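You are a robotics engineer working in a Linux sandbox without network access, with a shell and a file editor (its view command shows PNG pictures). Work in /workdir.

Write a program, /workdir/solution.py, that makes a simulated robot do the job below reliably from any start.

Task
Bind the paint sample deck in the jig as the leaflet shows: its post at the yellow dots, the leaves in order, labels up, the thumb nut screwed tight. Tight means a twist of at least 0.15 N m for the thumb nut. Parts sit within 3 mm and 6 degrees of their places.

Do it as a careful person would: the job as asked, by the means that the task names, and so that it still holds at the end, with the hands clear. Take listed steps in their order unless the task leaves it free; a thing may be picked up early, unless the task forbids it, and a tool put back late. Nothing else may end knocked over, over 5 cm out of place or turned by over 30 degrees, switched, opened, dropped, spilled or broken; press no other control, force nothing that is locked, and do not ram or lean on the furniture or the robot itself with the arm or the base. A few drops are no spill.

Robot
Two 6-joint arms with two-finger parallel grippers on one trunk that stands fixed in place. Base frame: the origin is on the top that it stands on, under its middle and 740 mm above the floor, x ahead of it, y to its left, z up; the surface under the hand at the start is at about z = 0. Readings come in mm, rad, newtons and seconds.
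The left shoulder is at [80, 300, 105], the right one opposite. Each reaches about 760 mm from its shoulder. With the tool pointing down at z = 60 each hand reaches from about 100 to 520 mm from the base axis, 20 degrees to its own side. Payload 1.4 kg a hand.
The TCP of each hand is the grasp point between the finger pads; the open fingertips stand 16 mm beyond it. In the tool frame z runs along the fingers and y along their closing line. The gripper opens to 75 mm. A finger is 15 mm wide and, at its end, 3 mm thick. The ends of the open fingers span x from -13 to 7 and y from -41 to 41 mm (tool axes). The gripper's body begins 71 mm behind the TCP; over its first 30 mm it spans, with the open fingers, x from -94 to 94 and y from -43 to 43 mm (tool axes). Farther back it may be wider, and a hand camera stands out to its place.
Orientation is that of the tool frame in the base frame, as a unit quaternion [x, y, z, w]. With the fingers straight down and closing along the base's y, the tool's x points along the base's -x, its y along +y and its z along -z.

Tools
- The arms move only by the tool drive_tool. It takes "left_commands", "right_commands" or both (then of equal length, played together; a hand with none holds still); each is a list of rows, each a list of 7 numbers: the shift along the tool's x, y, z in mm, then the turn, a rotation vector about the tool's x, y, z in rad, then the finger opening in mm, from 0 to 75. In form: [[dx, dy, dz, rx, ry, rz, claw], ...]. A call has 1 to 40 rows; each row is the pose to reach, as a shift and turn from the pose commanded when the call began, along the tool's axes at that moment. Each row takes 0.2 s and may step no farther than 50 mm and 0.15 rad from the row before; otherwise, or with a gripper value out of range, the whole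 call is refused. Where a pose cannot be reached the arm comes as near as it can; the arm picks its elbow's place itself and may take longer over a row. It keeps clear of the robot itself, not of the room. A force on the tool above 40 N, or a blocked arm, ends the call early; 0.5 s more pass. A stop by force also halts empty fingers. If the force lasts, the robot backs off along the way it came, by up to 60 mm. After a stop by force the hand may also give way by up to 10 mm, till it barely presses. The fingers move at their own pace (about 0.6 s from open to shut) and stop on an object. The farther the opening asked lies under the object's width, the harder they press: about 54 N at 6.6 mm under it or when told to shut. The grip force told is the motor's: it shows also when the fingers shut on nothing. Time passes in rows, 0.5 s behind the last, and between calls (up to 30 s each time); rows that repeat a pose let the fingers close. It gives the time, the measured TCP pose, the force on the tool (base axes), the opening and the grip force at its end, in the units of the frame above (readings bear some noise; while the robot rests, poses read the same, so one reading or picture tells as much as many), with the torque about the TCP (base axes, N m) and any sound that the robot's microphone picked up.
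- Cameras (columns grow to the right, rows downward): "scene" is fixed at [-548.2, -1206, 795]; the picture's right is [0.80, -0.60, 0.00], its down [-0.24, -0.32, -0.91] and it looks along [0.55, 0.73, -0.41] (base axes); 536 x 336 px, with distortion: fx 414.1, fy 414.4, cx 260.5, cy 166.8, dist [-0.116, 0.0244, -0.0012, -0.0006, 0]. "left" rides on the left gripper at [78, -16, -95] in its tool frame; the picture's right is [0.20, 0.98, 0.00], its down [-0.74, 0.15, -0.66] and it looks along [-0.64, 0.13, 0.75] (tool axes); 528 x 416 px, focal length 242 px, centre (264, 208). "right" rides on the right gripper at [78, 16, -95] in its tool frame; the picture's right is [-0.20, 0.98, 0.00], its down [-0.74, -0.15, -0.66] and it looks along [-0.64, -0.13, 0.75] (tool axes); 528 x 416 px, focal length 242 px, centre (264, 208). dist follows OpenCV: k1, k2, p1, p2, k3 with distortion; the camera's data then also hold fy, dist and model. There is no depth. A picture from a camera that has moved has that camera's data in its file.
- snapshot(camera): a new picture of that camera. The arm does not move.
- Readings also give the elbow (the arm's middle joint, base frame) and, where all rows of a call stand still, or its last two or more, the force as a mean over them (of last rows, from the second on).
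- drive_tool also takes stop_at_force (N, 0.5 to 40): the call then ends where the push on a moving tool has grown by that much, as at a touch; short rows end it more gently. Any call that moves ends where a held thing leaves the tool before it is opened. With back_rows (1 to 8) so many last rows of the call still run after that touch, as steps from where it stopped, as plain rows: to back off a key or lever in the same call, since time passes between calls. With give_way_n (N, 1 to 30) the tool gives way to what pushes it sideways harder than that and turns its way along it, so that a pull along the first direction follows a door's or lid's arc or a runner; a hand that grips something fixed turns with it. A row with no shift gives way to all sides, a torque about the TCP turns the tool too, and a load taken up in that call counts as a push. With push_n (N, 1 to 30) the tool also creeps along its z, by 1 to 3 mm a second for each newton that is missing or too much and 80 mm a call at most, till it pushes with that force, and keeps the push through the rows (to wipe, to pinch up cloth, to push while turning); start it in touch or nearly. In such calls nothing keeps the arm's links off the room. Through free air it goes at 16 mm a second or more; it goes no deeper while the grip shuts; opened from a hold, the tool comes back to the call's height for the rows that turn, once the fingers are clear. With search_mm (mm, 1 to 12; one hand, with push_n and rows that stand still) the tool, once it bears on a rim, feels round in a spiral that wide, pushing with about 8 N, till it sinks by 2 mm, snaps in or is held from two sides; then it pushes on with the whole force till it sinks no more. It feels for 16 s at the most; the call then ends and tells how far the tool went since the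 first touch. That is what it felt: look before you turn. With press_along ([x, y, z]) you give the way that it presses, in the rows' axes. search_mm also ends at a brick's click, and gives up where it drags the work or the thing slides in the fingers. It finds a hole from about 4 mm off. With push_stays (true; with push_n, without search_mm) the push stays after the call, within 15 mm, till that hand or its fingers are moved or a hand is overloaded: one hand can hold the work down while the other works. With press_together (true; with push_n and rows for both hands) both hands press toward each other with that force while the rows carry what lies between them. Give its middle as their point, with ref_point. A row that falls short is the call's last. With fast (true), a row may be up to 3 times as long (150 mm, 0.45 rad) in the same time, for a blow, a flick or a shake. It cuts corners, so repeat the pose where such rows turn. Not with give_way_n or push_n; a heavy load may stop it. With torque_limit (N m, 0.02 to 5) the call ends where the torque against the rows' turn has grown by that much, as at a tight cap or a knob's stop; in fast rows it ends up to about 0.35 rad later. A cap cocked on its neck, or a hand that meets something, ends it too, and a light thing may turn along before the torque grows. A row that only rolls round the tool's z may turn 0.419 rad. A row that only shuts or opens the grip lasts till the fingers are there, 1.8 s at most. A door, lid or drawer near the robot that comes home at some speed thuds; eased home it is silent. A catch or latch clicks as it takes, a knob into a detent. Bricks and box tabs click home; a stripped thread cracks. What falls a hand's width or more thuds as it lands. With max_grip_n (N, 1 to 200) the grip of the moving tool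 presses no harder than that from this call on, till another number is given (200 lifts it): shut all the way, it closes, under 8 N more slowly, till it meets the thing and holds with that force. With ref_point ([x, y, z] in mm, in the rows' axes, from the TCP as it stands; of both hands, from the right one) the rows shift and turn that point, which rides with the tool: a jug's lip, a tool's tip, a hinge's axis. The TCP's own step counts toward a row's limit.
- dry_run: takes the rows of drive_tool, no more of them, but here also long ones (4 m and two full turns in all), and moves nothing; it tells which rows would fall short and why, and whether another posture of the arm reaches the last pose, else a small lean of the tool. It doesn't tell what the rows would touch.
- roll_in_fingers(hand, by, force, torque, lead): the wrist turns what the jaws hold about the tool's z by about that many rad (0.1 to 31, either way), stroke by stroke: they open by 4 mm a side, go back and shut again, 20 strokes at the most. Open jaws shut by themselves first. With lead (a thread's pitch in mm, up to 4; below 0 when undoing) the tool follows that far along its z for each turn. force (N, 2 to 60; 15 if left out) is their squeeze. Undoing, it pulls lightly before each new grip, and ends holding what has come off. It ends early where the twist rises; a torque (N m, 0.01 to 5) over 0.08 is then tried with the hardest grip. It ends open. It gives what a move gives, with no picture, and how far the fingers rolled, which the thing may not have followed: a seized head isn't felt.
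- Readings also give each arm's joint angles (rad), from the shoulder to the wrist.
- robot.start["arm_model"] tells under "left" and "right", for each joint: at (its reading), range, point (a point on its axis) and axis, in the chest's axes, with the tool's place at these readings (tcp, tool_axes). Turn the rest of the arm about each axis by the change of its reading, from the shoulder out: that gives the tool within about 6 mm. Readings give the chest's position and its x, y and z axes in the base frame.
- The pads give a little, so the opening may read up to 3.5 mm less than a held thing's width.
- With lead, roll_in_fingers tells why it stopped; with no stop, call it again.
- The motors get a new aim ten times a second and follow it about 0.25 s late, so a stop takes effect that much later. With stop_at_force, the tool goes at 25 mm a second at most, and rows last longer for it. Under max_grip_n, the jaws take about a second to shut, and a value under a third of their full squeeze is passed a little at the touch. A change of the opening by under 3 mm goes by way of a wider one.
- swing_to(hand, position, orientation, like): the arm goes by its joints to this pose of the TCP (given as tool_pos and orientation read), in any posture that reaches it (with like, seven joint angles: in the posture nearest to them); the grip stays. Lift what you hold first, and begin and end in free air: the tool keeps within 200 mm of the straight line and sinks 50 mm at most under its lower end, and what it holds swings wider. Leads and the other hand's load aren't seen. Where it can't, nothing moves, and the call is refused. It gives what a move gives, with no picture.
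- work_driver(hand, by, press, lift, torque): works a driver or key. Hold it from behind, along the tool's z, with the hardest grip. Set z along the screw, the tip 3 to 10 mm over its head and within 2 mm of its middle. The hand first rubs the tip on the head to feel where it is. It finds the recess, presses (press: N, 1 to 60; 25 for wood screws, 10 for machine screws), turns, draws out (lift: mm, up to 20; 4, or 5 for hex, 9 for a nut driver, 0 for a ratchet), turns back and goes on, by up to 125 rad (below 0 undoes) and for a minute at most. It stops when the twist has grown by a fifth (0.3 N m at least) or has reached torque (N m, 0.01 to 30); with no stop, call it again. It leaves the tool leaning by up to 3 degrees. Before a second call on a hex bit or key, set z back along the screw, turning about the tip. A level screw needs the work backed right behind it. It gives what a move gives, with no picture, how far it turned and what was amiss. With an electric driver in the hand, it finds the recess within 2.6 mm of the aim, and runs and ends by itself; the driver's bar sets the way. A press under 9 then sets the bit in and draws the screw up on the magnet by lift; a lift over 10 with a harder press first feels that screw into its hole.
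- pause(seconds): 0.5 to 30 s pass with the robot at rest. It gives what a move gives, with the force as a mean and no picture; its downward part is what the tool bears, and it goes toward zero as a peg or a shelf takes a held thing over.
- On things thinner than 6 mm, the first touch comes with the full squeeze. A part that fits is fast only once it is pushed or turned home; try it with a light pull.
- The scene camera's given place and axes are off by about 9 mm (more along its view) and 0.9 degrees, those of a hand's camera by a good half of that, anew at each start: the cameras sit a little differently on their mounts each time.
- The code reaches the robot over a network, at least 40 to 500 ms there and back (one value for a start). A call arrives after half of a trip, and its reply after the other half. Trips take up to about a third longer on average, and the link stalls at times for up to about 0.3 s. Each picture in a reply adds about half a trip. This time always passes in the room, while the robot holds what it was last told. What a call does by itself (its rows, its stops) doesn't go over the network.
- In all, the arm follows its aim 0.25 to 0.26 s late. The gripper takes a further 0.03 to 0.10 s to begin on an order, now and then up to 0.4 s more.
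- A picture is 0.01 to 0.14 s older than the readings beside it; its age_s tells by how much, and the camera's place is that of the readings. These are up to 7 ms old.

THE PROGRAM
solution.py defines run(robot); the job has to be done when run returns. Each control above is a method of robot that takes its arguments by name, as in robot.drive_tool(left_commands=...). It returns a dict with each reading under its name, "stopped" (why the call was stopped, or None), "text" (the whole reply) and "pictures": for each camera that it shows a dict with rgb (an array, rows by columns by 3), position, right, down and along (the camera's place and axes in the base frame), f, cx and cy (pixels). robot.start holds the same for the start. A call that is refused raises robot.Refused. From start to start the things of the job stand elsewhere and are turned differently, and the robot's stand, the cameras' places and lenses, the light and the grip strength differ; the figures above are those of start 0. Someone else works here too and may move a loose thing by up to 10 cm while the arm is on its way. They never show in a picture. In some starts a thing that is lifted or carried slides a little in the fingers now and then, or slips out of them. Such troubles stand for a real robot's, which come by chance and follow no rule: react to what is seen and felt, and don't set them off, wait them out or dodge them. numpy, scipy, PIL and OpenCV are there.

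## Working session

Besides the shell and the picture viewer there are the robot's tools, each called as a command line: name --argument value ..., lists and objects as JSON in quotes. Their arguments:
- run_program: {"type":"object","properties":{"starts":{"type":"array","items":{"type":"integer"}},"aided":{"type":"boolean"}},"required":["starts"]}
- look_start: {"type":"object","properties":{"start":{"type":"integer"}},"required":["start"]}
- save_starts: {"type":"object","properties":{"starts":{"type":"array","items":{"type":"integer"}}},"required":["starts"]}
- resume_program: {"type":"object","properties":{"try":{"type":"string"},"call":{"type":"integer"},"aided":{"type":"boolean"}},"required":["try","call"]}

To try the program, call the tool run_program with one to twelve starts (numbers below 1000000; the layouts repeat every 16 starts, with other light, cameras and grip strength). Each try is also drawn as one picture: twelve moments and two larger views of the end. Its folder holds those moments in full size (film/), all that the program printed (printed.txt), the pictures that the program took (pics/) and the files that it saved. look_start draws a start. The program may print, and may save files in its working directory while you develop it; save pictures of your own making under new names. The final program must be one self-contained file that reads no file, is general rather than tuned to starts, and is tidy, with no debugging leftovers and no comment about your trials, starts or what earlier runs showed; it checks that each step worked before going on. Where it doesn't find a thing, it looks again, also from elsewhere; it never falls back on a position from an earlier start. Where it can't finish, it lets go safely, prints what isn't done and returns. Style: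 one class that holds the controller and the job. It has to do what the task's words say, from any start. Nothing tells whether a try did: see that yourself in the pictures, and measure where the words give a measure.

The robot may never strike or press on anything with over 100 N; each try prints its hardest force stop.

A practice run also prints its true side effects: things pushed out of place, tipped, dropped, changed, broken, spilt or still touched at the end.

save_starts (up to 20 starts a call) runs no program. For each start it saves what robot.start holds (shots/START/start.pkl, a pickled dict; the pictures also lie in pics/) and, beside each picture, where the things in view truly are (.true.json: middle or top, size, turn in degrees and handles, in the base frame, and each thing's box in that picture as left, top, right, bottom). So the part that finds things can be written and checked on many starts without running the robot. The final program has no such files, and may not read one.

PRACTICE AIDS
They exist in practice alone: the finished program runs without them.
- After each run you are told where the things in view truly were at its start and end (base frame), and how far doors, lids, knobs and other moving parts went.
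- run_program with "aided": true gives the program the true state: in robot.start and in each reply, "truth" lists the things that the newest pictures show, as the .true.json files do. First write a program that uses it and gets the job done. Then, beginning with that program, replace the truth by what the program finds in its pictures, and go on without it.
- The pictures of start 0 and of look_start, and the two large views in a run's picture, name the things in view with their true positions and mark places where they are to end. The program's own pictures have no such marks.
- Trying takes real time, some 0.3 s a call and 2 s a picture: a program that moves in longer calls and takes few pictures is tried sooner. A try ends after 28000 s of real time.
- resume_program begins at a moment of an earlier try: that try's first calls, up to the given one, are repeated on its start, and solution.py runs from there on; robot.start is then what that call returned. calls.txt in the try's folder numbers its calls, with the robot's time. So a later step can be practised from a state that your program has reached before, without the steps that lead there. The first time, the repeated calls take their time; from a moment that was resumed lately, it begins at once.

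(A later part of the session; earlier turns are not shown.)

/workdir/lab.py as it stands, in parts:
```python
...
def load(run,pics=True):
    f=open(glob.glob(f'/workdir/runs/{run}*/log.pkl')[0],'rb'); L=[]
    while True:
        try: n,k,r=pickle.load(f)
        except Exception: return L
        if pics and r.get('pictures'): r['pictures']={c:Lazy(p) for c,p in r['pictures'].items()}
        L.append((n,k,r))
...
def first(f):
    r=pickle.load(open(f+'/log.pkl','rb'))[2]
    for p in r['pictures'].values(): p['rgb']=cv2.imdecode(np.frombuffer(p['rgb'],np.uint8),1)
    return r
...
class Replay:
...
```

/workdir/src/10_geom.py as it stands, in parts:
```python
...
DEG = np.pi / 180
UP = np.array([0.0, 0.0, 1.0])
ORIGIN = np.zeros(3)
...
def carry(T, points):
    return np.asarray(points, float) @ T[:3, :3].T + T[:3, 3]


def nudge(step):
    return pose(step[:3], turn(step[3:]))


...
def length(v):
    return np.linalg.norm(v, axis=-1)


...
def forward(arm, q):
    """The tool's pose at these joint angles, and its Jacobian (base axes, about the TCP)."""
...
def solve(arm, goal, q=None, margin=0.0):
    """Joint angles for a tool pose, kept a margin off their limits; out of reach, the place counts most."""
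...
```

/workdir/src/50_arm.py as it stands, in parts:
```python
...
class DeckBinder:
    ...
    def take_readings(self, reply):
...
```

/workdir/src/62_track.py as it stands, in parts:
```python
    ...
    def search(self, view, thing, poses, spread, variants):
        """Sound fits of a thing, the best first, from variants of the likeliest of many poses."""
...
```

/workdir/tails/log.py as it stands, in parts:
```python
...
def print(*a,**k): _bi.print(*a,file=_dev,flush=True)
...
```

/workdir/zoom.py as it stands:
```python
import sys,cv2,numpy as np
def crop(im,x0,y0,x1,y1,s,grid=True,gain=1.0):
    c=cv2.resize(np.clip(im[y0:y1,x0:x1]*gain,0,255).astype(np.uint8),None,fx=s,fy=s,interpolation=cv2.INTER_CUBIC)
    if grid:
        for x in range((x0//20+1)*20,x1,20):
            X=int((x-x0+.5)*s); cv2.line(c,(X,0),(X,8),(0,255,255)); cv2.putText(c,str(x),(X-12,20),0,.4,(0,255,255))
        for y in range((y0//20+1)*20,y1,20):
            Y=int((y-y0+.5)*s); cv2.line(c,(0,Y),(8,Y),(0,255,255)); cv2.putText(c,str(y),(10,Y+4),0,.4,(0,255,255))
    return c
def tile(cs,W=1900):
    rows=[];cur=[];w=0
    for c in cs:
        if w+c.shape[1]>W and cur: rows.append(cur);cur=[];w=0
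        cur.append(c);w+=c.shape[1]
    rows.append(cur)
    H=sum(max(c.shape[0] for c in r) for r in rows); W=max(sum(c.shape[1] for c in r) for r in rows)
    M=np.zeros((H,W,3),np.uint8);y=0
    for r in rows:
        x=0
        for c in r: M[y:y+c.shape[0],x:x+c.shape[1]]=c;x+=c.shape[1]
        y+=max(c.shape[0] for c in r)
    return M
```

```bash
cd /workdir && cat > t52.py <<'EOF'
import sys
from lab import load, Replay, np
g={'__name__':'sol'}; exec(compile(open('solution.py').read(),'sol','exec'),g)
L=load(sys.argv[1]); worst=[0]
class Cmp(Replay):
    def __getattr__(s,name):
        c=Replay.__getattr__(s,name)
        def call(**k):
            r=c(**k); kw=s.L[s.n][1]
            for key in k:
                if key.endswith('commands'):
                    a,b=np.array(k[key]),np.array(kw[key]); worst[0]=max(worst[0],np.abs(a-b).max() if a.shape==b.shape else 99)
            return r
        return call
R=Cmp(L)
try: g['run'](R)
except Replay.End: print('ended early')
print(R.n,len(L)-1,worst)
EOF
(timeout 500 python3 t52.py 052_start428 & timeout 500 python3 t52.py 052_start427; wait); cp solution.py old/final_a.py; cp -r src old/src_053
```

```text
The deck is bound and the thumb nut is tight.
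438 438 [0]
The deck is bound and the thumb nut is tight.
485 485 [0]
```

run_program --starts '[5008,5009,5011,5015,5016,5017,5019,5023]'

```text
start 5008: the program ran to its end; ended at 1042 s after 623 calls; force stops 0; side effects: none; picture: runs/053_start5008/film.png
truly, at the start (base frame, mm): binding jig middle [330.0, 50.0, 31.0], turned -90.0 degrees; back cover middle [594.0, -219.0, 20.0], turned 169.0 degrees; purple sample leaf middle [282.0, 293.0, 20.0], turned -80.0 degrees; blue sample leaf middle [385.0, -213.0, 20.0], turned 180.0 degrees; teal sample leaf middle [260.0, 427.0, 20.0], turned -80.0 degrees; green sample leaf middle [305.0, 159.0, 20.0], turned -80.0 degrees; yellow sample leaf middle [521.0, -213.0, 20.0], turned 180.0 degrees; orange sample leaf middle [271.0, 360.0, 20.0], turned -80.0 degrees; red sample leaf middle [293.0, 226.0, 20.0], turned -80.0 degrees; front cover middle [317.0, -213.0, 20.0], turned 180.0 degrees; thumb nut middle [239.0, -223.0, 15.0], turned -122.0 degrees; cover board middle [385.0, -213.0, 12.0], turned 180.0 degrees; leaf board middle [282.0, 293.0, 9.0], turned -80.0 degrees; blue printed t-shirt middle [415.0, -437.0, 37.0], its own corners (two of the hem, then the upper outer ends) [[335.0, -445.0, 6.0], [408.0, -429.0, 5.0], [461.0, -537.0, 5.0], [359.0, -367.0, 5.0]], the middle of its top edge [507.0, -461.0, 6.0], 20% lying open; shirt tub middle [420.0, -450.0, 45.0], turned -90.0 degrees; sample deck leaflet middle [558.0, 125.0, 133.0], turned -87.0 degrees
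truly, at the end (base frame, mm): binding jig middle [330.0, 50.0, 31.0], turned -90.0 degrees; back cover middle [330.0, 50.0, 45.0], turned -91.0 degrees; purple sample leaf middle [330.0, 50.0, 31.0], turned -90.0 degrees; blue sample leaf middle [331.0, 50.0, 34.0], turned -90.0 degrees; teal sample leaf middle [330.0, 50.0, 37.0], turned -90.0 degrees; green sample leaf middle [331.0, 50.0, 40.0], turned -90.0 degrees; yellow sample leaf middle [330.0, 50.0, 43.0], turned -90.0 degrees; orange sample leaf middle [330.0, 50.0, 46.0], turned -90.0 degrees; red sample leaf middle [331.0, 50.0, 49.0], turned -90.0 degrees; front cover middle [330.0, 50.0, 52.0], turned -90.0 degrees; black washer middle [387.0, 50.0, 55.0], turned 148.0 degrees; thumb nut middle [387.0, 50.0, 63.0], turned -126.0 degrees; leaf board middle [282.0, 293.0, 9.0], turned -80.0 degrees; cover board middle [385.0, -213.0, 12.0], turned -180.0 degrees; blue printed t-shirt middle [415.0, -437.0, 37.0], its own corners (two of the hem, then the upper outer ends) [[335.0, -445.0, 6.0], [408.0, -429.0, 5.0], [461.0, -537.0, 5.0], [359.0, -367.0, 5.0]], the middle of its top edge [507.0, -461.0, 6.0], 20% lying open; shirt tub middle [420.0, -450.0, 45.0], turned -90.0 degrees
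truly, parts that move: yellow gift box lid turns from 90 (shut) to 0 (open) degrees: -0 at the start, -0 to -0 on the way, -0 at the end; yellow gift box left lid wing turns from 90 (shut) to 0 (open) degrees: 0 at the start, 0 to 0 on the way, 0 at the end; yellow gift box lid flap turns from 90 (shut) to 0 (open) degrees: 0 at the start, 0 to 0 on the way, 0 at the end
Trouble: the back cover isn't to be seen.
Trouble: the back cover won't go in.
Trouble: the back cover won't go in.
Trouble: the orange leaf slipped out of the fingers.
The deck is bound and the thumb nut is tight.

start 5009: the program ran to its end; ended at 2477 s after 13053 calls; force stops 30, the hardest at 59 N; side effects: shirt tub was pushed out of place; shirt tub is still touched; picture: runs/053_start5009/film.png
truly, at the start (base frame, mm): binding jig middle [330.0, 50.0, 31.0], turned -90.0 degrees; back cover middle [453.0, -213.0, 38.0], turned 180.0 degrees; purple sample leaf middle [309.0, 300.0, 20.0], turned -96.0 degrees; blue sample leaf middle [385.0, -213.0, 20.0], turned 180.0 degrees; teal sample leaf middle [323.0, 435.0, 20.0], turned -96.0 degrees; green sample leaf middle [294.0, 165.0, 20.0], turned -96.0 degrees; yellow sample leaf middle [521.0, -213.0, 20.0], turned 180.0 degrees; orange sample leaf middle [316.0, 368.0, 20.0], turned -96.0 degrees; red sample leaf middle [301.0, 233.0, 20.0], turned -96.0 degrees; front cover middle [317.0, -213.0, 20.0], turned 180.0 degrees; thumb nut middle [151.0, -316.0, 7.0], turned -171.0 degrees; leaf board middle [309.0, 300.0, 9.0], turned -96.0 degrees; cover board middle [385.0, -213.0, 12.0], turned 180.0 degrees; blue printed t-shirt middle [415.0, -437.0, 37.0], its own corners (two of the hem, then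 the upper outer ends) [[335.0, -445.0, 6.0], [408.0, -429.0, 5.0], [461.0, -537.0, 5.0], [359.0, -367.0, 5.0]], the middle of its top edge [507.0, -461.0, 6.0], 20% lying open; shirt tub middle [420.0, -450.0, 45.0], turned -90.0 degrees; sample deck leaflet middle [549.0, 157.0, 133.0], turned -93.0 degrees
truly, at the end (base frame, mm): binding jig middle [330.0, 50.0, 31.0], turned -90.0 degrees; back cover middle [329.0, 50.0, 46.0], turned -89.0 degrees; purple sample leaf middle [329.0, 50.0, 31.0], turned -90.0 degrees; blue sample leaf middle [330.0, 50.0, 34.0], turned -90.0 degrees; teal sample leaf middle [329.0, 50.0, 37.0], turned -90.0 degrees; green sample leaf middle [329.0, 51.0, 40.0], turned -89.0 degrees; yellow sample leaf middle [329.0, 51.0, 43.0], turned -89.0 degrees; orange sample leaf middle [329.0, 51.0, 46.0], turned -89.0 degrees; red sample leaf middle [329.0, 51.0, 49.0], turned -90.0 degrees; front cover middle [329.0, 51.0, 52.0], turned -90.0 degrees; thumb nut middle [151.0, -316.0, 7.0], turned -171.0 degrees; leaf board middle [309.0, 300.0, 9.0], turned -96.0 degrees; blue printed t-shirt middle [342.0, -438.0, 37.0], its own corners (two of the hem, then the upper outer ends) [[265.0, -464.0, 6.0], [333.0, -431.0, 5.0], [408.0, -525.0, 5.0], [271.0, -382.0, 5.0]], the middle of its top edge [437.0, -441.0, 6.0], 20% lying open; shirt tub middle [350.0, -449.0, 45.0], turned -77.0 degrees; cover board middle [385.0, -213.0, 12.0], turned -180.0 degrees; sample deck leaflet middle [549.0, 157.0, 133.0], turned -93.0 degrees
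Trouble: the right arm's way is blocked.
Trouble: the right arm's way is blocked.
Trouble: the right arm's way is blocked.
Trouble: the right arm's way is blocked.
Trouble: the right arm's way is blocked.
Trouble: the right arm's way is blocked.
Trouble: the right arm's way is blocked.
Trouble: the right arm's way is blocked.
Trouble: the right arm's way is blocked.
Trouble: the right arm's way is blocked.
Trouble: the right arm's way is blocked.
Trouble: the right arm's way is blocked.
Trouble: the right arm's way is blocked.
Trouble: the right arm's way is blocked.
Trouble: the right arm's way is blocked.
Trouble: the right arm's way is blocked.
Trouble: the right arm's way is blocked.
Trouble: the right arm's way is blocked.
Trouble: the right arm's way is blocked.
Trouble: the right arm's way is blocked.
Trouble: the right arm's way is blocked.
Trouble: the right arm's way is blocked.
Trouble: the right arm's way is blocked.
Trouble: the right arm's way is blocked.
Trouble: the right arm's way is blocked.
Trouble: the right arm's way is blocked.
Trouble: the right arm's way is blocked.
Trouble: the right arm's way is blocked.
Trouble: the right arm's way is blocked.
Trouble: the right arm's way is blocked.
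Not done: thumb nut

start 5011: the program ran to its end; ended at 742 s after 507 calls; force stops 0; side effects: none; picture: runs/053_start5011/film.png
truly, at the start (base frame, mm): binding jig middle [330.0, 50.0, 31.0], turned -90.0 degrees; back cover middle [600.0, -210.0, 20.0], turned -7.0 degrees; purple sample leaf middle [272.0, 307.0, 20.0], turned -78.0 degrees; blue sample leaf middle [385.0, -213.0, 20.0], turned -180.0 degrees; teal sample leaf middle [244.0, 440.0, 20.0], turned -78.0 degrees; green sample leaf middle [301.0, 174.0, 20.0], turned -78.0 degrees; yellow sample leaf middle [521.0, -213.0, 20.0], turned -180.0 degrees; orange sample leaf middle [258.0, 374.0, 20.0], turned -78.0 degrees; red sample leaf middle [287.0, 241.0, 20.0], turned -78.0 degrees; front cover middle [317.0, -213.0, 20.0], turned -180.0 degrees; thumb nut middle [226.0, -261.0, 15.0], turned -45.0 degrees; cover board middle [385.0, -213.0, 12.0], turned -180.0 degrees; blue printed t-shirt middle [415.0, -437.0, 37.0], its own corners (two of the hem, then the upper outer ends) [[335.0, -445.0, 6.0], [408.0, -429.0, 5.0], [461.0, -537.0, 5.0], [359.0, -367.0, 5.0]], the middle of its top edge [507.0, -461.0, 6.0], 20% lying open; leaf board middle [272.0, 307.0, 9.0], turned -78.0 degrees; shirt tub middle [420.0, -450.0, 45.0], turned -90.0 degrees; sample deck leaflet middle [564.0, 135.0, 133.0], turned -92.0 degrees
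truly, at the end (base frame, mm): binding jig middle [330.0, 50.0, 31.0], turned -90.0 degrees; back cover middle [330.0, 50.0, 45.0], turned -91.0 degrees; purple sample leaf middle [329.0, 50.0, 31.0], turned -91.0 degrees; blue sample leaf middle [329.0, 50.0, 34.0], turned -90.0 degrees; teal sample leaf middle [329.0, 50.0, 37.0], turned -90.0 degrees; green sample leaf middle [329.0, 50.0, 40.0], turned -90.0 degrees; yellow sample leaf middle [329.0, 50.0, 43.0], turned -90.0 degrees; orange sample leaf middle [329.0, 50.0, 46.0], turned -90.0 degrees; red sample leaf middle [329.0, 50.0, 49.0], turned -90.0 degrees; front cover middle [329.0, 50.0, 52.0], turned -90.0 degrees; black washer middle [386.0, 50.0, 55.0], turned 156.0 degrees; thumb nut middle [387.0, 49.0, 63.0], turned 34.0 degrees; leaf board middle [272.0, 307.0, 9.0], turned -78.0 degrees; cover board middle [385.0, -213.0, 12.0], turned -180.0 degrees; blue printed t-shirt middle [415.0, -437.0, 37.0], its own corners (two of the hem, then the upper outer ends) [[335.0, -445.0, 6.0], [408.0, -429.0, 5.0], [461.0, -537.0, 5.0], [359.0, -367.0, 5.0]], the middle of its top edge [507.0, -461.0, 6.0], 20% lying open; shirt tub middle [420.0, -450.0, 45.0], turned -90.0 degrees
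The deck is bound and the thumb nut is tight.

start 5015: the program ran to its end; ended at 804 s after 552 calls; force stops 0; side effects: none; picture: runs/053_start5015/film.png
truly, at the start (base frame, mm): binding jig middle [280.0, 50.0, 31.0], turned -90.0 degrees; back cover middle [116.0, -105.0, 20.0], turned 169.0 degrees; purple sample leaf middle [247.0, 310.0, 20.0], turned -89.0 degrees; blue sample leaf middle [333.0, -216.0, 20.0], turned -177.0 degrees; teal sample leaf middle [244.0, 446.0, 20.0], turned -89.0 degrees; green sample leaf middle [250.0, 174.0, 20.0], turned -89.0 degrees; yellow sample leaf middle [469.0, -210.0, 20.0], turned -177.0 degrees; orange sample leaf middle [245.0, 378.0, 20.0], turned -89.0 degrees; red sample leaf middle [248.0, 242.0, 20.0], turned -89.0 degrees; front cover middle [265.0, -220.0, 20.0], turned -177.0 degrees; cover board middle [333.0, -216.0, 12.0], turned -177.0 degrees; blue printed t-shirt middle [365.0, -437.0, 37.0], its own corners (two of the hem, then the upper outer ends) [[285.0, -445.0, 6.0], [358.0, -429.0, 5.0], [411.0, -537.0, 5.0], [309.0, -367.0, 5.0]], the middle of its top edge [457.0, -461.0, 6.0], 20% lying open; shirt tub middle [370.0, -450.0, 45.0], turned -90.0 degrees; sample deck leaflet middle [508.0, 147.0, 133.0], turned -85.0 degrees; leaf board middle [247.0, 310.0, 9.0], turned -89.0 degrees; yellow gift box lid middle [420.0, 420.0, -188.0], turned to -0.0 degrees (shut 90.0, open 0.0)
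truly, at the end (base frame, mm): binding jig middle [280.0, 50.0, 31.0], turned -90.0 degrees; back cover middle [280.0, 50.0, 45.0], turned -91.0 degrees; purple sample leaf middle [280.0, 50.0, 31.0], turned -90.0 degrees; blue sample leaf middle [281.0, 50.0, 34.0], turned -90.0 degrees; teal sample leaf middle [280.0, 50.0, 37.0], turned -90.0 degrees; green sample leaf middle [280.0, 50.0, 40.0], turned -90.0 degrees; yellow sample leaf middle [281.0, 50.0, 43.0], turned -90.0 degrees; orange sample leaf middle [280.0, 50.0, 46.0], turned -90.0 degrees; red sample leaf middle [281.0, 50.0, 49.0], turned -90.0 degrees; front cover middle [280.0, 50.0, 52.0], turned -90.0 degrees; black washer middle [337.0, 49.0, 55.0], turned -133.0 degrees; thumb nut middle [337.0, 49.0, 63.0], turned -136.0 degrees; leaf board middle [247.0, 310.0, 9.0], turned -89.0 degrees; cover board middle [333.0, -217.0, 12.0], turned -177.0 degrees; blue printed t-shirt middle [365.0, -437.0, 37.0], its own corners (two of the hem, then the upper outer ends) [[285.0, -445.0, 6.0], [358.0, -429.0, 5.0], [411.0, -537.0, 5.0], [309.0, -367.0, 5.0]], the middle of its top edge [457.0, -461.0, 6.0], 20% lying open; shirt tub middle [370.0, -450.0, 45.0], turned -90.0 degrees
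truly, parts that move: yellow gift box lid turns from 90 (shut) to 0 (open) degrees: -0 at the start, -0 to -0 on the way, -0 at the end; yellow gift box back wall turns from 90 (shut) to 0 (open) degrees: -0 at the start, -0 to -0 on the way, -0 at the end; yellow gift box left side turns from 90 (shut) to 0 (open) degrees: 0 at the start, 0 to 0 on the way, 0 at the end; yellow gift box left back ear turns from 90 (shut) to 0 (open) degrees: 0 at the start, 0 to 0 on the way, 0 at the end
Trouble: the back cover won't go in.
Trouble: the back cover won't go in.
Trouble: the back cover won't go in.
The deck is bound and the thumb nut is tight.

start 5016: the program ran to its end; ended at 830 s after 585 calls; force stops 0; side effects: none; picture: runs/053_start5016/film.png
truly, at the start (base frame, mm): binding jig middle [330.0, 50.0, 31.0], turned -90.0 degrees; back cover middle [182.0, -190.0, 25.0], turned 150.0 degrees; purple sample leaf middle [311.0, 312.0, 20.0], turned -85.0 degrees; blue sample leaf middle [380.0, -213.0, 20.0], turned -179.0 degrees; teal sample leaf middle [300.0, 447.0, 20.0], turned -85.0 degrees; green sample leaf middle [322.0, 176.0, 20.0], turned -85.0 degrees; yellow sample leaf middle [516.0, -211.0, 20.0], turned -179.0 degrees; orange sample leaf middle [306.0, 380.0, 20.0], turned -85.0 degrees; red sample leaf middle [316.0, 244.0, 20.0], turned -85.0 degrees; front cover middle [313.0, -214.0, 20.0], turned -179.0 degrees; black washer middle [242.0, -181.0, 20.0], turned -179.0 degrees; thumb nut middle [245.0, -357.0, 7.0], turned -61.0 degrees; cover board middle [380.0, -213.0, 12.0], turned -179.0 degrees; leaf board middle [311.0, 312.0, 9.0], turned -85.0 degrees; blue printed t-shirt middle [415.0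, -437.0, 37.0], its own corners (two of the hem, then the upper outer ends) [[335.0, -445.0, 6.0], [408.0, -429.0, 5.0], [461.0, -537.0, 5.0], [359.0, -367.0, 5.0]], the middle of its top edge [507.0, -461.0, 6.0], 20% lying open; shirt tub middle [420.0, -450.0, 45.0], turned -90.0 degrees
truly, at the end (base frame, mm): binding jig middle [330.0, 50.0, 31.0], turned -90.0 degrees; back cover middle [330.0, 50.0, 45.0], turned -91.0 degrees; purple sample leaf middle [330.0, 50.0, 31.0], turned -90.0 degrees; blue sample leaf middle [330.0, 50.0, 34.0], turned -90.0 degrees; teal sample leaf middle [330.0, 50.0, 37.0], turned -90.0 degrees; green sample leaf middle [330.0, 50.0, 40.0], turned -90.0 degrees; yellow sample leaf middle [330.0, 50.0, 43.0], turned -90.0 degrees; orange sample leaf middle [330.0, 50.0, 46.0], turned -90.0 degrees; red sample leaf middle [330.0, 50.0, 49.0], turned -90.0 degrees; front cover middle [329.0, 50.0, 52.0], turned -90.0 degrees; black washer middle [387.0, 49.0, 55.0], turned 164.0 degrees; thumb nut middle [387.0, 49.0, 63.0], turned 94.0 degrees; leaf board middle [311.0, 312.0, 9.0], turned -85.0 degrees; cover board middle [380.0, -213.0, 12.0], turned -179.0 degrees; blue printed t-shirt middle [415.0, -437.0, 37.0], its own corners (two of the hem, then the upper outer ends) [[335.0, -445.0, 6.0], [408.0, -429.0, 5.0], [461.0, -537.0, 5.0], [359.0, -367.0, 5.0]], the middle of its top edge [507.0, -461.0, 6.0], 20% lying open; shirt tub middle [420.0, -450.0, 45.0], turned -90.0 degrees
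Trouble: the back cover isn't where it was.
Trouble: the jig isn't where it was.
Trouble: the jig isn't where it was.
Trouble: the jig isn't where it was.
Trouble: the jig isn't where it was.
Trouble: the jig isn't where it was.
The deck is bound and the thumb nut is tight.

start 5017: the program ran to its end; ended at 720 s after 471 calls; force stops 0; side effects: none; picture: runs/053_start5017/film.png
truly, at the start (base frame, mm): binding jig middle [330.0, 50.0, 31.0], turned -90.0 degrees; back cover middle [453.0, -213.0, 38.0], turned 180.0 degrees; purple sample leaf middle [331.0, 297.0, 20.0], turned -93.0 degrees; blue sample leaf middle [385.0, -213.0, 20.0], turned 180.0 degrees; teal sample leaf middle [337.0, 433.0, 20.0], turned -93.0 degrees; green sample leaf middle [325.0, 161.0, 20.0], turned -93.0 degrees; yellow sample leaf middle [521.0, -213.0, 20.0], turned 180.0 degrees; orange sample leaf middle [334.0, 365.0, 20.0], turned -93.0 degrees; red sample leaf middle [328.0, 229.0, 20.0], turned -93.0 degrees; front cover middle [317.0, -213.0, 20.0], turned 180.0 degrees; leaf board middle [331.0, 297.0, 9.0], turned -93.0 degrees; cover board middle [385.0, -213.0, 12.0], turned 180.0 degrees; blue printed t-shirt middle [415.0, -437.0, 37.0], its own corners (two of the hem, then the upper outer ends) [[335.0, -445.0, 6.0], [408.0, -429.0, 5.0], [461.0, -537.0, 5.0], [359.0, -367.0, 5.0]], the middle of its top edge [507.0, -461.0, 6.0], 20% lying open; shirt tub middle [420.0, -450.0, 45.0], turned -90.0 degrees; sample deck leaflet middle [572.0, 206.0, 133.0], turned -87.0 degrees
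truly, at the end (base frame, mm): binding jig middle [330.0, 50.0, 31.0], turned -90.0 degrees; back cover middle [329.0, 50.0, 45.0], turned -90.0 degrees; purple sample leaf middle [329.0, 50.0, 31.0], turned -91.0 degrees; blue sample leaf middle [329.0, 50.0, 34.0], turned -90.0 degrees; teal sample leaf middle [329.0, 50.0, 37.0], turned -91.0 degrees; green sample leaf middle [330.0, 50.0, 40.0], turned -91.0 degrees; yellow sample leaf middle [330.0, 50.0, 43.0], turned -90.0 degrees; orange sample leaf middle [329.0, 50.0, 46.0], turned -90.0 degrees; red sample leaf middle [329.0, 50.0, 49.0], turned -90.0 degrees; front cover middle [329.0, 50.0, 52.0], turned -90.0 degrees; black washer middle [386.0, 50.0, 55.0], turned 155.0 degrees; thumb nut middle [386.0, 49.0, 63.0], turned 65.0 degrees; leaf board middle [331.0, 297.0, 9.0], turned -93.0 degrees; cover board middle [385.0, -213.0, 12.0], turned 180.0 degrees; blue printed t-shirt middle [415.0, -437.0, 37.0], its own corners (two of the hem, then the upper outer ends) [[335.0, -445.0, 6.0], [408.0, -429.0, 5.0], [461.0, -537.0, 5.0], [359.0, -367.0, 5.0]], the middle of its top edge [507.0, -461.0, 6.0], 20% lying open; shirt tub middle [420.0, -450.0, 45.0], turned -90.0 degrees
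The deck is bound and the thumb nut is tight.

start 5019: the program ran to its end; ended at 1164 s after 803 calls; force stops 0; side effects: none; picture: runs/053_start5019/film.png
truly, at the start (base frame, mm): binding jig middle [353.0, 42.0, 31.0], turned -106.0 degrees; back cover middle [440.0, -256.0, 37.0], turned -177.0 degrees; purple sample leaf middle [317.0, 303.0, 20.0], turned -88.0 degrees; blue sample leaf middle [385.0, -213.0, 20.0], turned -180.0 degrees; teal sample leaf middle [312.0, 439.0, 20.0], turned -88.0 degrees; green sample leaf middle [322.0, 167.0, 20.0], turned -88.0 degrees; yellow sample leaf middle [521.0, -213.0, 20.0], turned -180.0 degrees; orange sample leaf middle [314.0, 371.0, 20.0], turned -88.0 degrees; red sample leaf middle [319.0, 235.0, 20.0], turned -88.0 degrees; front cover middle [317.0, -213.0, 20.0], turned -180.0 degrees; black washer middle [247.0, -178.0, 20.0], turned -180.0 degrees; thumb nut middle [246.0, -275.0, 15.0], turned -142.0 degrees; cover board middle [385.0, -213.0, 12.0], turned 180.0 degrees; leaf board middle [317.0, 303.0, 9.0], turned -88.0 degrees; blue printed t-shirt middle [415.0, -437.0, 37.0], its own corners (two of the hem, then the upper outer ends) [[335.0, -445.0, 6.0], [408.0, -429.0, 5.0], [461.0, -537.0, 5.0], [359.0, -367.0, 5.0]], the middle of its top edge [507.0, -461.0, 6.0], 20% lying open; shirt tub middle [420.0, -450.0, 45.0], turned -90.0 degrees
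truly, at the end (base frame, mm): binding jig middle [353.0, 42.0, 31.0], turned -106.0 degrees; back cover middle [353.0, 42.0, 45.0], turned -106.0 degrees; purple sample leaf middle [353.0, 42.0, 31.0], turned -106.0 degrees; blue sample leaf middle [352.0, 42.0, 34.0], turned -106.0 degrees; teal sample leaf middle [352.0, 42.0, 37.0], turned -106.0 degrees; green sample leaf middle [352.0, 42.0, 40.0], turned -106.0 degrees; yellow sample leaf middle [353.0, 42.0, 43.0], turned -106.0 degrees; orange sample leaf middle [353.0, 42.0, 46.0], turned -106.0 degrees; red sample leaf middle [353.0, 42.0, 49.0], turned -106.0 degrees; front cover middle [353.0, 42.0, 52.0], turned -106.0 degrees; black washer middle [407.0, 26.0, 55.0], turned 105.0 degrees; thumb nut middle [407.0, 26.0, 63.0], turned -67.0 degrees; leaf board middle [317.0, 303.0, 9.0], turned -88.0 degrees; cover board middle [385.0, -213.0, 12.0], turned -180.0 degrees; blue printed t-shirt middle [415.0, -437.0, 37.0], its own corners (two of the hem, then the upper outer ends) [[335.0, -445.0, 6.0], [408.0, -429.0, 5.0], [461.0, -537.0, 5.0], [359.0, -367.0, 5.0]], the middle of its top edge [507.0, -461.0, 6.0], 20% lying open; shirt tub middle [420.0, -450.0, 45.0], turned -90.0 degrees
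Trouble: the back cover won't go in.
Trouble: the washer didn't come between the fingers.
Trouble: the washer isn't to be seen.
Trouble: the washer isn't to be seen.
Trouble: the washer isn't to be seen.
Trouble: the washer isn't to be seen.
Trouble: the washer isn't to be seen.
Trouble: the washer is out of reach.
Trouble: the washer isn't to be seen.
The deck is bound and the thumb nut is tight.

start 5023: the program ran to its end; ended at 883 s after 519 calls; force stops 0; side effects: none; picture: runs/053_start5023/film.png
truly, at the start (base frame, mm): binding jig middle [280.0, 50.0, 31.0], turned -90.0 degrees; back cover middle [109.0, -143.0, 23.0], turned 131.0 degrees; purple sample leaf middle [281.0, 307.0, 20.0], turned -94.0 degrees; blue sample leaf middle [335.0, -213.0, 20.0], turned -180.0 degrees; teal sample leaf middle [290.0, 443.0, 20.0], turned -94.0 degrees; green sample leaf middle [273.0, 172.0, 20.0], turned -94.0 degrees; yellow sample leaf middle [471.0, -213.0, 20.0], turned -180.0 degrees; orange sample leaf middle [286.0, 375.0, 20.0], turned -94.0 degrees; red sample leaf middle [277.0, 239.0, 20.0], turned -94.0 degrees; front cover middle [267.0, -213.0, 20.0], turned -180.0 degrees; thumb nut middle [156.0, -284.0, 10.0], turned -141.0 degrees; cover board middle [335.0, -213.0, 12.0], turned -180.0 degrees; leaf board middle [281.0, 307.0, 9.0], turned -94.0 degrees; blue printed t-shirt middle [365.0, -437.0, 37.0], its own corners (two of the hem, then the upper outer ends) [[285.0, -445.0, 6.0], [358.0, -429.0, 5.0], [411.0, -537.0, 5.0], [309.0, -367.0, 5.0]], the middle of its top edge [457.0, -461.0, 6.0], 20% lying open; sample deck leaflet middle [506.0, 159.0, 133.0], turned -87.0 degrees; shirt tub middle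 [370.0, -450.0, 45.0], turned -90.0 degrees
truly, at the end (base frame, mm): binding jig middle [280.0, 50.0, 31.0], turned -90.0 degrees; back cover middle [280.0, 50.0, 45.0], turned -91.0 degrees; purple sample leaf middle [280.0, 50.0, 31.0], turned -90.0 degrees; blue sample leaf middle [279.0, 50.0, 34.0], turned -90.0 degrees; teal sample leaf middle [280.0, 50.0, 37.0], turned -90.0 degrees; green sample leaf middle [280.0, 50.0, 40.0], turned -91.0 degrees; yellow sample leaf middle [279.0, 50.0, 43.0], turned -91.0 degrees; orange sample leaf middle [280.0, 50.0, 46.0], turned -90.0 degrees; red sample leaf middle [279.0, 50.0, 49.0], turned -90.0 degrees; front cover middle [279.0, 50.0, 52.0], turned -90.0 degrees; black washer middle [337.0, 49.0, 55.0], turned 139.0 degrees; thumb nut middle [337.0, 49.0, 63.0], turned 129.0 degrees; leaf board middle [281.0, 307.0, 9.0], turned -94.0 degrees; cover board middle [336.0, -215.0, 12.0], turned -180.0 degrees; blue printed t-shirt middle [365.0, -437.0, 37.0], its own corners (two of the hem, then the upper outer ends) [[285.0, -445.0, 6.0], [358.0, -429.0, 5.0], [411.0, -537.0, 5.0], [309.0, -367.0, 5.0]], the middle of its top edge [457.0, -461.0, 6.0], 20% lying open; shirt tub middle [370.0, -450.0, 45.0], turned -90.0 degrees
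Trouble: the back cover didn't come between the fingers.
The deck is bound and the thumb nut is tight.
```

View /workdir/runs/053_start5009/film.png

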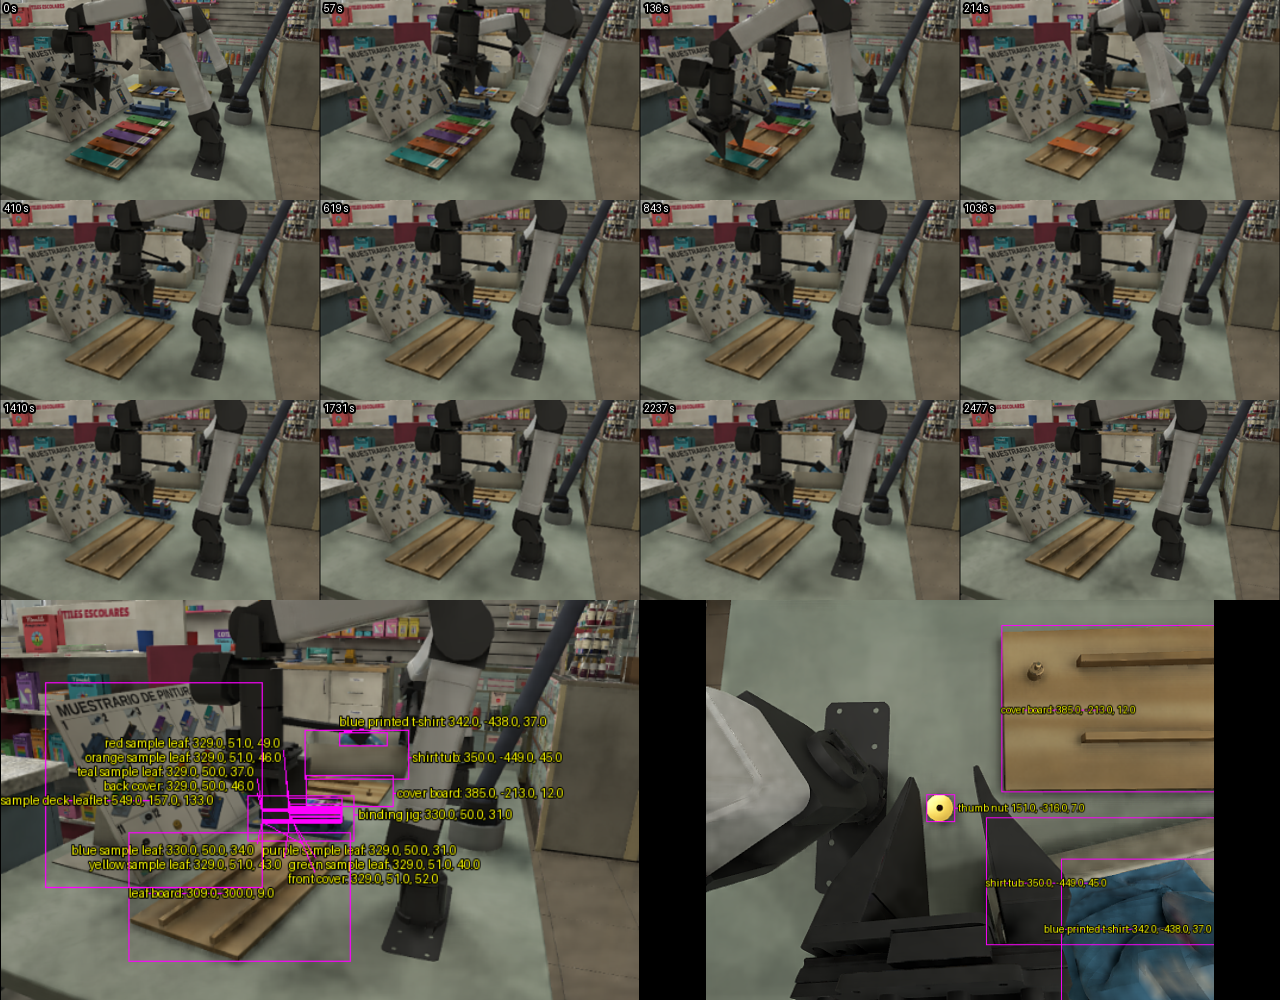

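```bash
cd /workdir; ls runs/053_start5009 runs/053_start5009/film; ls runs/053_start5009/pics | tail -8; awk '{k=$4; if(k!=p){if(n)print s, t, p, n; s=$1; t=$2; n=0; p=k} n++} END{print s,t,p,n}' runs/053_start5009/calls.txt > /tmp/c.txt; awk '$4>8 && $3=="dry_run"{f=1} {a[NR]=$0} f&&!g{g=NR} END{for(i=g-12;i<g+25;i++)print a[i]}' /tmp/c.txt; awk '/^thumb nut call/{p=1} p{print}' runs/051_start401/dev.txt | head -30 | cut -c1-130
```

```text
runs/053_start5009:
calls.txt
film
film.png
pics
printed.txt
solution.py

runs/053_start5009/film:
00_0s.png
01_57s.png
02_136s.png
03_214s.png
04_410s.png
05_619s.png
06_843s.png
07_1036s.png
08_1410s.png
09_1731s.png
10_2237s.png
11_2477s.png
319_right.json
319_right.png
325_right.json
325_right.png
327_right.json
327_right.png
331_right.json
331_right.png
275 343.0 drive_tool 3
278 346.6 snapshot 1
279 349.7 drive_tool 1
280 349.8 snapshot 1
281 351.5 drive_tool 1
282 351.6 snapshot 1
283 352.9 drive_tool 5
288 356.9 snapshot 1
289 359.9 drive_tool 1
290 360.0 snapshot 1
291 361.9 drive_tool 3
294 365.1 snapshot 1
295 365.7 dry_run 421
716 441.8 drive_tool 1
717 442.6 swing_to 2
719 443.8 dry_run 421
1140 509.9 drive_tool 1
1141 510.6 swing_to 1
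1142 511.1 dry_run 421
1563 575.0 drive_tool 1
1564 575.8 swing_to 2
1566 576.9 dry_run 421
1987 641.8 drive_tool 1
1988 642.6 swing_to 1
1989 643.1 dry_run 421
2410 708.0 drive_tool 1
2411 708.8 swing_to 1
2412 709.2 dry_run 421
2833 774.6 drive_tool 1
2834 775.5 swing_to 2
2836 776.7 dry_run 421
3257 843.1 drive_tool 1
3258 843.9 swing_to 1
3259 844.4 dry_run 421
3680 909.2 drive_tool 1
3681 910.0 swing_to 1
3682 910.5 dry_run 421
thumb nut call 327 t 547 cpu 31
  dry (row 8: the arm would meet the robot's body; short by 6.0 mm and 0.017 rad; no clear postu
  dry (row 8: the arm would meet the robot's body; short by 6.0 mm and 0.017 rad; no clear postu
  dry (row 12: the arm would meet the robot's body; short by 4.0 mm and 0.035 rad; no clear post
  dry (row 8: the arm would meet the robot's body; short by 9.0 mm and 0.017 rad; no clear postu
  dry (row 11: the arm would meet the robot's body; short by 7.0 mm and 0.052 rad; no clear post
  dry (row 10: the arm would meet the robot's body; short by 10.0 mm and 0.017 rad; no clear pos
  dry (row 11: the arm would meet the robot's body; short by 5.0 mm and 0.035 rad; no clear post
  dry (row 11: the arm would meet the robot's body; short by 6.0 mm and 0.052 rad; no clear post
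  dry (row 11: the arm would meet the robot's body; short by 10.0 mm and 0.017 rad; no clear pos
  dry (row 11: the arm would meet the robot's body; short by 11.0 mm and 0.035 rad; no clear pos
  dry (row 10: the arm would meet the robot's body; short by 15.0 mm and 0.087 rad; no clear pos
  dry (row 8: the arm would meet the robot's body; short by 4.0 mm and 0.017 rad; no clear postu
  dry (row 9: the arm would meet the robot's body; short by 15.0 mm and 0.105 rad; no clear post
  dry (row 8: the arm would meet the robot's body; short by 8.0 mm and 0.052 rad; no clear postu
  dry (row 11: the arm would meet the robot's body; short by 4.0 mm and 0.017 rad; no clear post
  dry (row 11: the arm would meet the robot's body; short by 10.0 mm and 0.035 rad; no clear pos
  dry (row 11: the arm would meet the robot's body; short by 6.0 mm and 0.017 rad; no clear post
  dry (row 8: the arm would meet the robot's body; short by 12.0 mm and 0.07 rad; no clear postu
  dry (row 8: the arm would meet the robot's body; short by 18.0 mm and 0.105 rad; no clear post
  dry (row 8: the arm would meet the robot's body; short by 20.0 mm and 0.122 rad; no clear post
  dry (row 9: the arm would meet the robot's body; short by 16.0 mm and 0.0 rad; no clear postur
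  dry (row 9: the arm would meet the robot's body; short by 22.0 mm and 0.0 rad; no clear postur
  dry (row 9: the arm would meet the robot's body; short by 26.0 mm and 0.0 rad; no clear postur
  dry (row 9: the arm would meet the robot's body; short by 50.0 mm and 0.052 rad; no clear post
  dry (row 9: the arm would meet the robot's body; short by 29.0 mm and 0.0 rad; no clear postur
  dry (row 10: the arm would meet the robot's body; short by 27.0 mm and 0.052 rad; no clear pos
  dry (row 8: the arm would meet the robot's body; short by 18.0 mm and 0.105 rad; no clear post
  dry (row 12: the arm would meet the robot's body; short by 6.0 mm and 0.035 rad; no clear post
  dry (row 12: the arm would meet the robot's body; short by 7.0 mm and 0.052 rad; no clear post
```

```bash
cd /workdir && awk '/^thumb nut call/{p=1} p{print}' runs/051_start401/dev.txt | grep -v "  dry" | head -12 | cut -c1-130; cat > t53.py <<'EOF'
from lab import *
import re
L=load('051_start401',False)
i0=next(i for i in range(327,len(L)) if L[i][0]=='dry_run')
b=DeckBinder(SimpleNamespace(start=first('runs/051_start401'),Refused=Exception))
last=next(L[i][2] for i in range(i0,0,-1) if 'right_tool_pos' in L[i][2]); b.take_readings(last); arm=b.arms[1]; T0=forward(arm,arm.q)[0]
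print(T0[:3,3]); out=[]
i=i0
while L[i][0]=='dry_run':
    rows=np.array(L[i][1]['right_commands']); T=T0@nudge(rows[-1,:6]); t=L[i][2]['text']; m=re.search(r'row (\d+).*?short by ([\d.]+) mm',t)
    out.append((i,T,len(rows),m and (int(m[1]),float(m[2])),t)); i+=1
pickle.dump(out,open('/tmp/dry.pkl','wb'))
print(out[0][4][:600]); print(out[-1][4][:300])
for k,(i,T,n,m,t) in enumerate(out):
    if (m is None or m[1]<5 or k<12 or k>len(out)-4):
        d=lambda p: round(length(carry(T,p)[:2]-arm.point[0,:2])); q=solve(arm,T)
        print(k,T[:3,3].round(),'z',T[:3,2].round(2),'x',T[:3,0].round(2),n,m,'tcp',d(ORIGIN),'body',d(-90*UP),'cam',d(arm.mount[:3,3]),(q/DEG).round())
print(arm.low/DEG,arm.high/DEG,arm.point)
EOF
timeout 100 python3 t53.py | head -70; ls shots | head -30 | tr '\n' ' '; python3 - <<'EOF'
import json,glob
f=sorted(glob.glob('/workdir/shots/*/pics/*scene*.true.json'))[0]; d=json.load(open(f)); d=d['things'] if isinstance(d,dict) else d
for t in d:
    if 'tub' in t['name'] or 'board' in t['name']: print(t)
EOF
```

```text
thumb nut call 327 t 547 cpu 31
  plan right -75 30 [ 151.02 -314.98   13.1 ] 2 [  2.   0. -10.] 9.0
    755 lifted 36/91/100 - - [-234.4 -367.4  -28.1] [-3.1  5. ]
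  grip [ 2.   0.5 -1.3  0.   0.2  0.1] 24.8 in hand [ 1.1 -0.4 -1.2 -1.   1.5 -0.5] 0.92
  stage [232.04 -37.73  19.28] -123.1939461448337
  plan right 37 15 [229.54 -39.57  18.06] 0 [ -1.   0. -11.] 19.0
    769 lifted 42/97/79 128/93/88 - [-156.6  -86.9  -30.6] [0.  0.5]
  grip [-0.4  0.5 -1.   0.2 -0.1  0.3] 24.5 in hand [-0.4 -0.1  0.2  0.4 -0.1 -0.3] 0.98
    771 aside 42/88/88 269/82/93 30/80/100 [-0.1 -2.6 19.9] [-0.2 -0.6]
    773 over 43/93/76 264/83/96 - [-0.9 -2.1  1.9] [-1.1 -0.3]
    781 aim 42/88/78 267/84/96 10/90/100 [-1.4 -2.2  4.6] [-0.7 -0.3]
        miss [0.7 0.1]
[379.2  59.8 123.7]
right hand would fall short: row 8, 9, 10, 11 (row 8: the arm would meet the robot's body; short by 6.0 mm and 0.017 rad; no clear posture reaches the last pose from here; it does with the tool turned by [0.07, 0.489, 0.175] rad about the base axes)
every row is in reach
0 [ 146. -326.   16.] z [ 0.11  0.31 -0.94] x [-0.12 -0.94 -0.33] 11 (8, 6.0) tcp 90 body 94 cam 137 [ -26.  -44.  156.   71.   71. -109.]
1 [ 147. -322.   16.] z [ 0.1   0.24 -0.96] x [-0.13 -0.96 -0.25] 11 (8, 6.0) tcp 89 body 89 cam 129 [-15. -48. 156.  70.  75. -96.]
2 [ 153. -320.   17.] z [-0.03 -0.25 -0.97] x [ 0.49  0.84 -0.23] 15 (12, 4.0) tcp 95 body 96 cam 160 [-12. -47. 156.  70. 104. 107.]
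3 [ 147. -321.   17.] z [ 0.19  0.22 -0.96] x [-0.44 -0.85 -0.28] 11 (8, 9.0) tcp 89 body 81 cam 103 [-15. -51. 157.  66.  75. -76.]
4 [ 151. -312.   15.] z [ 0.03 -0.41 -0.91] x [ 0.18  0.9  -0.4 ] 14 (11, 7.0) tcp 92 body 92 cam 152 [ 12. -44. 156.  72. 114. 113.]
5 [ 146. -325.   17.] z [ 0.22  0.28 -0.93] x [-0.43 -0.83 -0.35] 13 (10, 10.0) tcp 89 body 83 cam 111 [-27. -49. 157.  69.  69. -89.]
6 [ 153. -319.   17.] z [ 0.06 -0.27 -0.96] x [ 0.17  0.95 -0.26] 14 (11, 5.0) tcp 95 body 88 cam 140 [-12. -50. 157.  67. 105.  87.]
7 [ 152. -315.   16.] z [ 0.04 -0.34 -0.94] x [ 0.17  0.93 -0.33] 14 (11, 6.0) tcp 94 body 90 cam 146 [  0. -48. 157.  69. 110. 100.]
8 [ 144. -329.   16.] z [ 0.25  0.34 -0.91] x [-0.41 -0.81 -0.42] 14 (11, 10.0) tcp 89 body 86 cam 119 [ -40.  -46.  156.   71.   65. -102.]
9 [ 142. -332.   15.] z [ 0.27  0.41 -0.87] x [-0.39 -0.78 -0.49] 14 (11, 11.0) tcp 88 body 89 cam 125 [ -51.  -40.  156.   73.   62. -115.]
10 [ 150. -310.   16.] z [ 0.17 -0.4  -0.9 ] x [-0.14  0.9  -0.42] 13 (10, 15.0) tcp 91 body 79 cam 127 [ 14. -52. 158.  70. 115.  92.]
11 [ 151. -318.   18.] z [ 0.23 -0.22 -0.95] x [-0.48  0.82 -0.31] 11 (8, 4.0) tcp 93 body 71 cam 89 [-12. -55. 158.  61. 100.  45.]
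14 [ 141. -331.   16.] z [ 0.41  0.3  -0.86] x [-0.62 -0.59 -0.51] 15 (11, 4.0) tcp 87 body 73 cam 97 [-55. -50. 158.  72.  59. -97.]
41 [ 153. -320.   17.] z [-0.03 -0.25 -0.97] x [ 0.49  0.84 -0.23] 15 (12, 4.0) tcp 95 body 96 cam 160 [-12. -47. 156.  70. 104. 107.]
50 [ 151. -318.   18.] z [ 0.23 -0.22 -0.95] x [-0.48  0.82 -0.31] 11 (8, 4.0) tcp 93 body 71 cam 89 [-12. -55. 158.  61. 100.  45.]
53 [ 141. -331.   16.] z [ 0.41  0.3  -0.86] x [-0.62 -0.59 -0.51] 15 (11, 4.0) tcp 87 body 73 cam 97 [-55. -50. 158.  72.  59. -97.]
85 [ 153. -320.   17.] z [-0.03 -0.25 -0.97] x [ 0.49  0.84 -0.23] 15 (12, 4.0) tcp 95 body 96 cam 160 [-12. -47. 156.  70. 104. 107.]
88 [ 152. -325.   17.] z [ 0.01 -0.18 -0.98] x [ 0.49  0.86 -0.16] 15 (12, 4.0) tcp 95 body 92 cam 153 [-25. -50. 157.  68.  99.  94.]
105 [ 152. -323.   17.] z [ 0.06 -0.2  -0.98] x [ 0.17  0.97 -0.19] 14 (11, 4.0) tcp 95 body 87 cam 134 [-24. -50. 157.  65.  99.  75.]
107 [ 153. -320.   19.] z [-0.03 -0.25 -0.97] x [ 0.49  0.84 -0.23] 15 (12, 4.0) tcp 95 body 96 cam 160 [-12. -47. 156.  71. 104. 107.]
120 [ 152. -324.   20.] z [ 0.01 -0.18 -0.98] x [ 0.49  0.86 -0.16] 15 (12, 4.0) tcp 95 body 92 cam 153 [-25. -50. 156.  69.  99.  94.]
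121 [ 151. -327.   17.] z [ 0.07 -0.12 -0.99] x [ 0.16  0.98 -0.11] 14 (11, 3.0) tcp 95 body 87 cam 127 [-34. -47. 156.  63.  94.  64.]
146 [ 152. -323.   20.] z [ 0.06 -0.2  -0.98] x [ 0.17  0.97 -0.19] 14 (11, 4.0) tcp 95 body 87 cam 134 [-24. -50. 156.  65.  99.  75.]
162 [ 151. -327.   20.] z [ 0.07 -0.12 -0.99] x [ 0.16  0.98 -0.11] 14 (11, 3.0) tcp 95 body 87 cam 127 [-34. -47. 156.  64.  94.  64.]
166 [ 146. -334.   16.] z [ 0.1   0.02 -0.99] x [0.48 0.88 0.07] 17 (14, 4.0) tcp 93 body 85 cam 130 [-58. -43. 157.  64.  84.  61.]
176 [ 139. -308.   17.] z [ 0.1  -0.04 -0.99] x [ 0.51 -0.86  0.08] 10 (6, 3.0) tcp 80 body 70 cam 125 [ 42. -57. 160.  75.  95. -80.]
189 [ 144. -336.   14.] z [ 0.13  0.09 -0.99] x [0.47 0.87 0.15] 17 (14, 4.0) tcp 92 body 85 cam 123 [-65. -38. 157.  62.  81.  53.]
191 [ 151. -318.   18.] z [ 0.23 -0.22 -0.95] x [-0.48  0.82 -0.31] 11 (8, 4.0) tcp 93 body 71 cam 89 [-12. -55. 158.  61. 100.  45.]
196 [ 142. -337.   13.] z [ 0.16  0.17 -0.97] x [0.46 0.86 0.23] 17 (14, 3.0) tcp 91 body 86 cam 117 [-71. -31. 157.  61.  78.  47.]
198 [ 146. -334.   19.] z [ 0.1   0.02 -0.99] x [0.48 0.88 0.07] 17 (14, 4.0) tcp 93 body 85 cam 130 [-58. -43. 157.  64.  84.  61.]
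206 [ 140. -339.   10.] z [ 0.22  0.32 -0.92] x [0.43 0.82 0.38] 17 (14, 4.0) tcp 89 body 90 cam 106 [-79. -18. 155.  59.  74.  36.]
216 [ 144. -336.   17.] z [ 0.13  0.09 -0.99] x [0.47 0.87 0.15] 17 (14, 4.0) tcp 92 body 85 cam 123 [-65. -38. 157.  63.  81.  53.]
218 [ 151. -318.   20.] z [ 0.23 -0.22 -0.95] x [-0.48  0.82 -0.31] 11 (8, 4.0) tcp 93 body 71 cam 89 [-12. -55. 157.  62. 100.  45.]
219 [ 141. -331.   16.] z [ 0.41  0.3  -0.86] x [-0.62 -0.59 -0.51] 15 (11, 4.0) tcp 87 body 73 cam 97 [-55. -50. 158.  72.  59. -97.]
225 [ 142. -337.   16.] z [ 0.16  0.17 -0.97] x [0.46 0.86 0.23] 17 (14, 3.0) tcp 91 body 86 cam 117 [-71. -32. 156.  62.  78.  47.]
233 [ 140. -339.   12.] z [ 0.22  0.32 -0.92] x [0.43 0.82 0.38] 17 (14, 4.0) tcp 89 body 90 cam 106 [-79. -18. 155.  60.  74.  36.]
239 [ 141. -331.   19.] z [ 0.41  0.3  -0.86] x [-0.62 -0.59 -0.51] 15 (11, 4.0) tcp 87 body 73 cam 97 [-55. -50. 158.  73.  59. -97.]
267 [ 131. -339.    5.] z [ 0.47  0.39 -0.79] x [0.58 0.53 0.61] 19 (14, 3.0) tcp 81 body 79 cam 93 [-105.   -1.  157.   57.   69.   27.]
278 [ 131. -339.    8.] z [ 0.47  0.39 -0.79] x [0.58 0.53 0.61] 19 (14, 3.0) tcp 81 body 79 cam 93 [-105.   -2.  156.   58.   69.   27.]
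355 [ 145. -307.    5.] z [-0.3  -0.34 -0.89] x [-0.69 -0.57  0.45] 10 (7, 4.0) tcp 86 body 115 cam 50 [ 24.   1. 145.  59. 101. -14.]
357 [ 145. -307.    7.] z [-0.3  -0.34 -0.89] x [-0.69 -0.57  0.45] 10 (7, 4.0) tcp 86 body 115 cam 50 [ 24.   1. 144.  60. 101. -14.]
363 [ 139. -309.   14.] z [ 0.1  -0.04 -0.99] x [ 0.51 -0.86  0.08] 10 (6, 3.0) tcp 80 body 70 cam 126 [ 42. -57. 161.  74.  95. -80.]
381 [ 147. -314.   15.] z [ 0.14  0.06 -0.99] x [-0.74 -0.66 -0.15] 11 (8, 4.0) tcp 89 body 78 cam 60 [  2. -44. 156.  60.  87. -39.]
389 [ 147. -314.   18.] z [ 0.14  0.06 -0.99] x [-0.74 -0.66 -0.15] 11 (8, 4.0) tcp 89 body 78 cam 60 [  3. -44. 155.  61.  87. -39.]
413 [ 149. -310.    5.] z [-0.4 -0.2 -0.9] x [-0.85 -0.3   0.44] 10 (8, 25.0) tcp 90 body 125 cam 55 [ 11.   4. 141.  60.  97.  -8.]
414 [ 146. -316.   17.] z [ 0.02  0.08 -1.  ] x [ 0.52 -0.85 -0.06] 10 (7, 23.0) tcp 87 body 87 cam 149 [   8.  -55.  158.   74.   86. -113.]
415 [ 148. -334.    7.] z [-0.07  0.44 -0.9 ] x [-0.18  0.88  0.44] 14 None tcp 94 body 119 cam 96 [-53.  -0. 145.  59.  78.  23.]
[-148.  -88.   25.  -88.    2. -118.] [173. 118. 175.  88. 178. 118.] [[  59.9 -300.    64.1]
 [  79.9 -299.8  105. ]
 [ 193.5 -298.9  343.3]
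 [ 444.9 -296.9  363.8]
 [ 483.6 -296.6  289.4]
 [ 443.7 -296.7  254.5]]
0 1 10 11 12 13 14 15 2 3 4 5 6 7 8 9 {'name': 'cover board', 'centre': [385.0, -213.0, 12.0], 'size': [340.0, 170.0, 24.0], 'yaw': 180.0, 'tilt': 0, 'foot_top_z': [0.0, 24.0], 'box': [260, 192, 336, 236]}
{'name': 'leaf board', 'centre': [282.0, 293.0, 9.0], 'size': [340.0, 170.0, 18.0], 'yaw': -80.0, 'tilt': 0, 'foot_top_z': [0.0, 18.0], 'box': [171, 158, 246, 191]}
{'name': 'shirt tub', 'centre': [420.0, -450.0, 45.0], 'size': [215.0, 275.0, 90.0], 'yaw': -90.0, 'tilt': 0, 'foot_top_z': [0.0, 90.0], 'box': [303, 191, 403, 264]}
```

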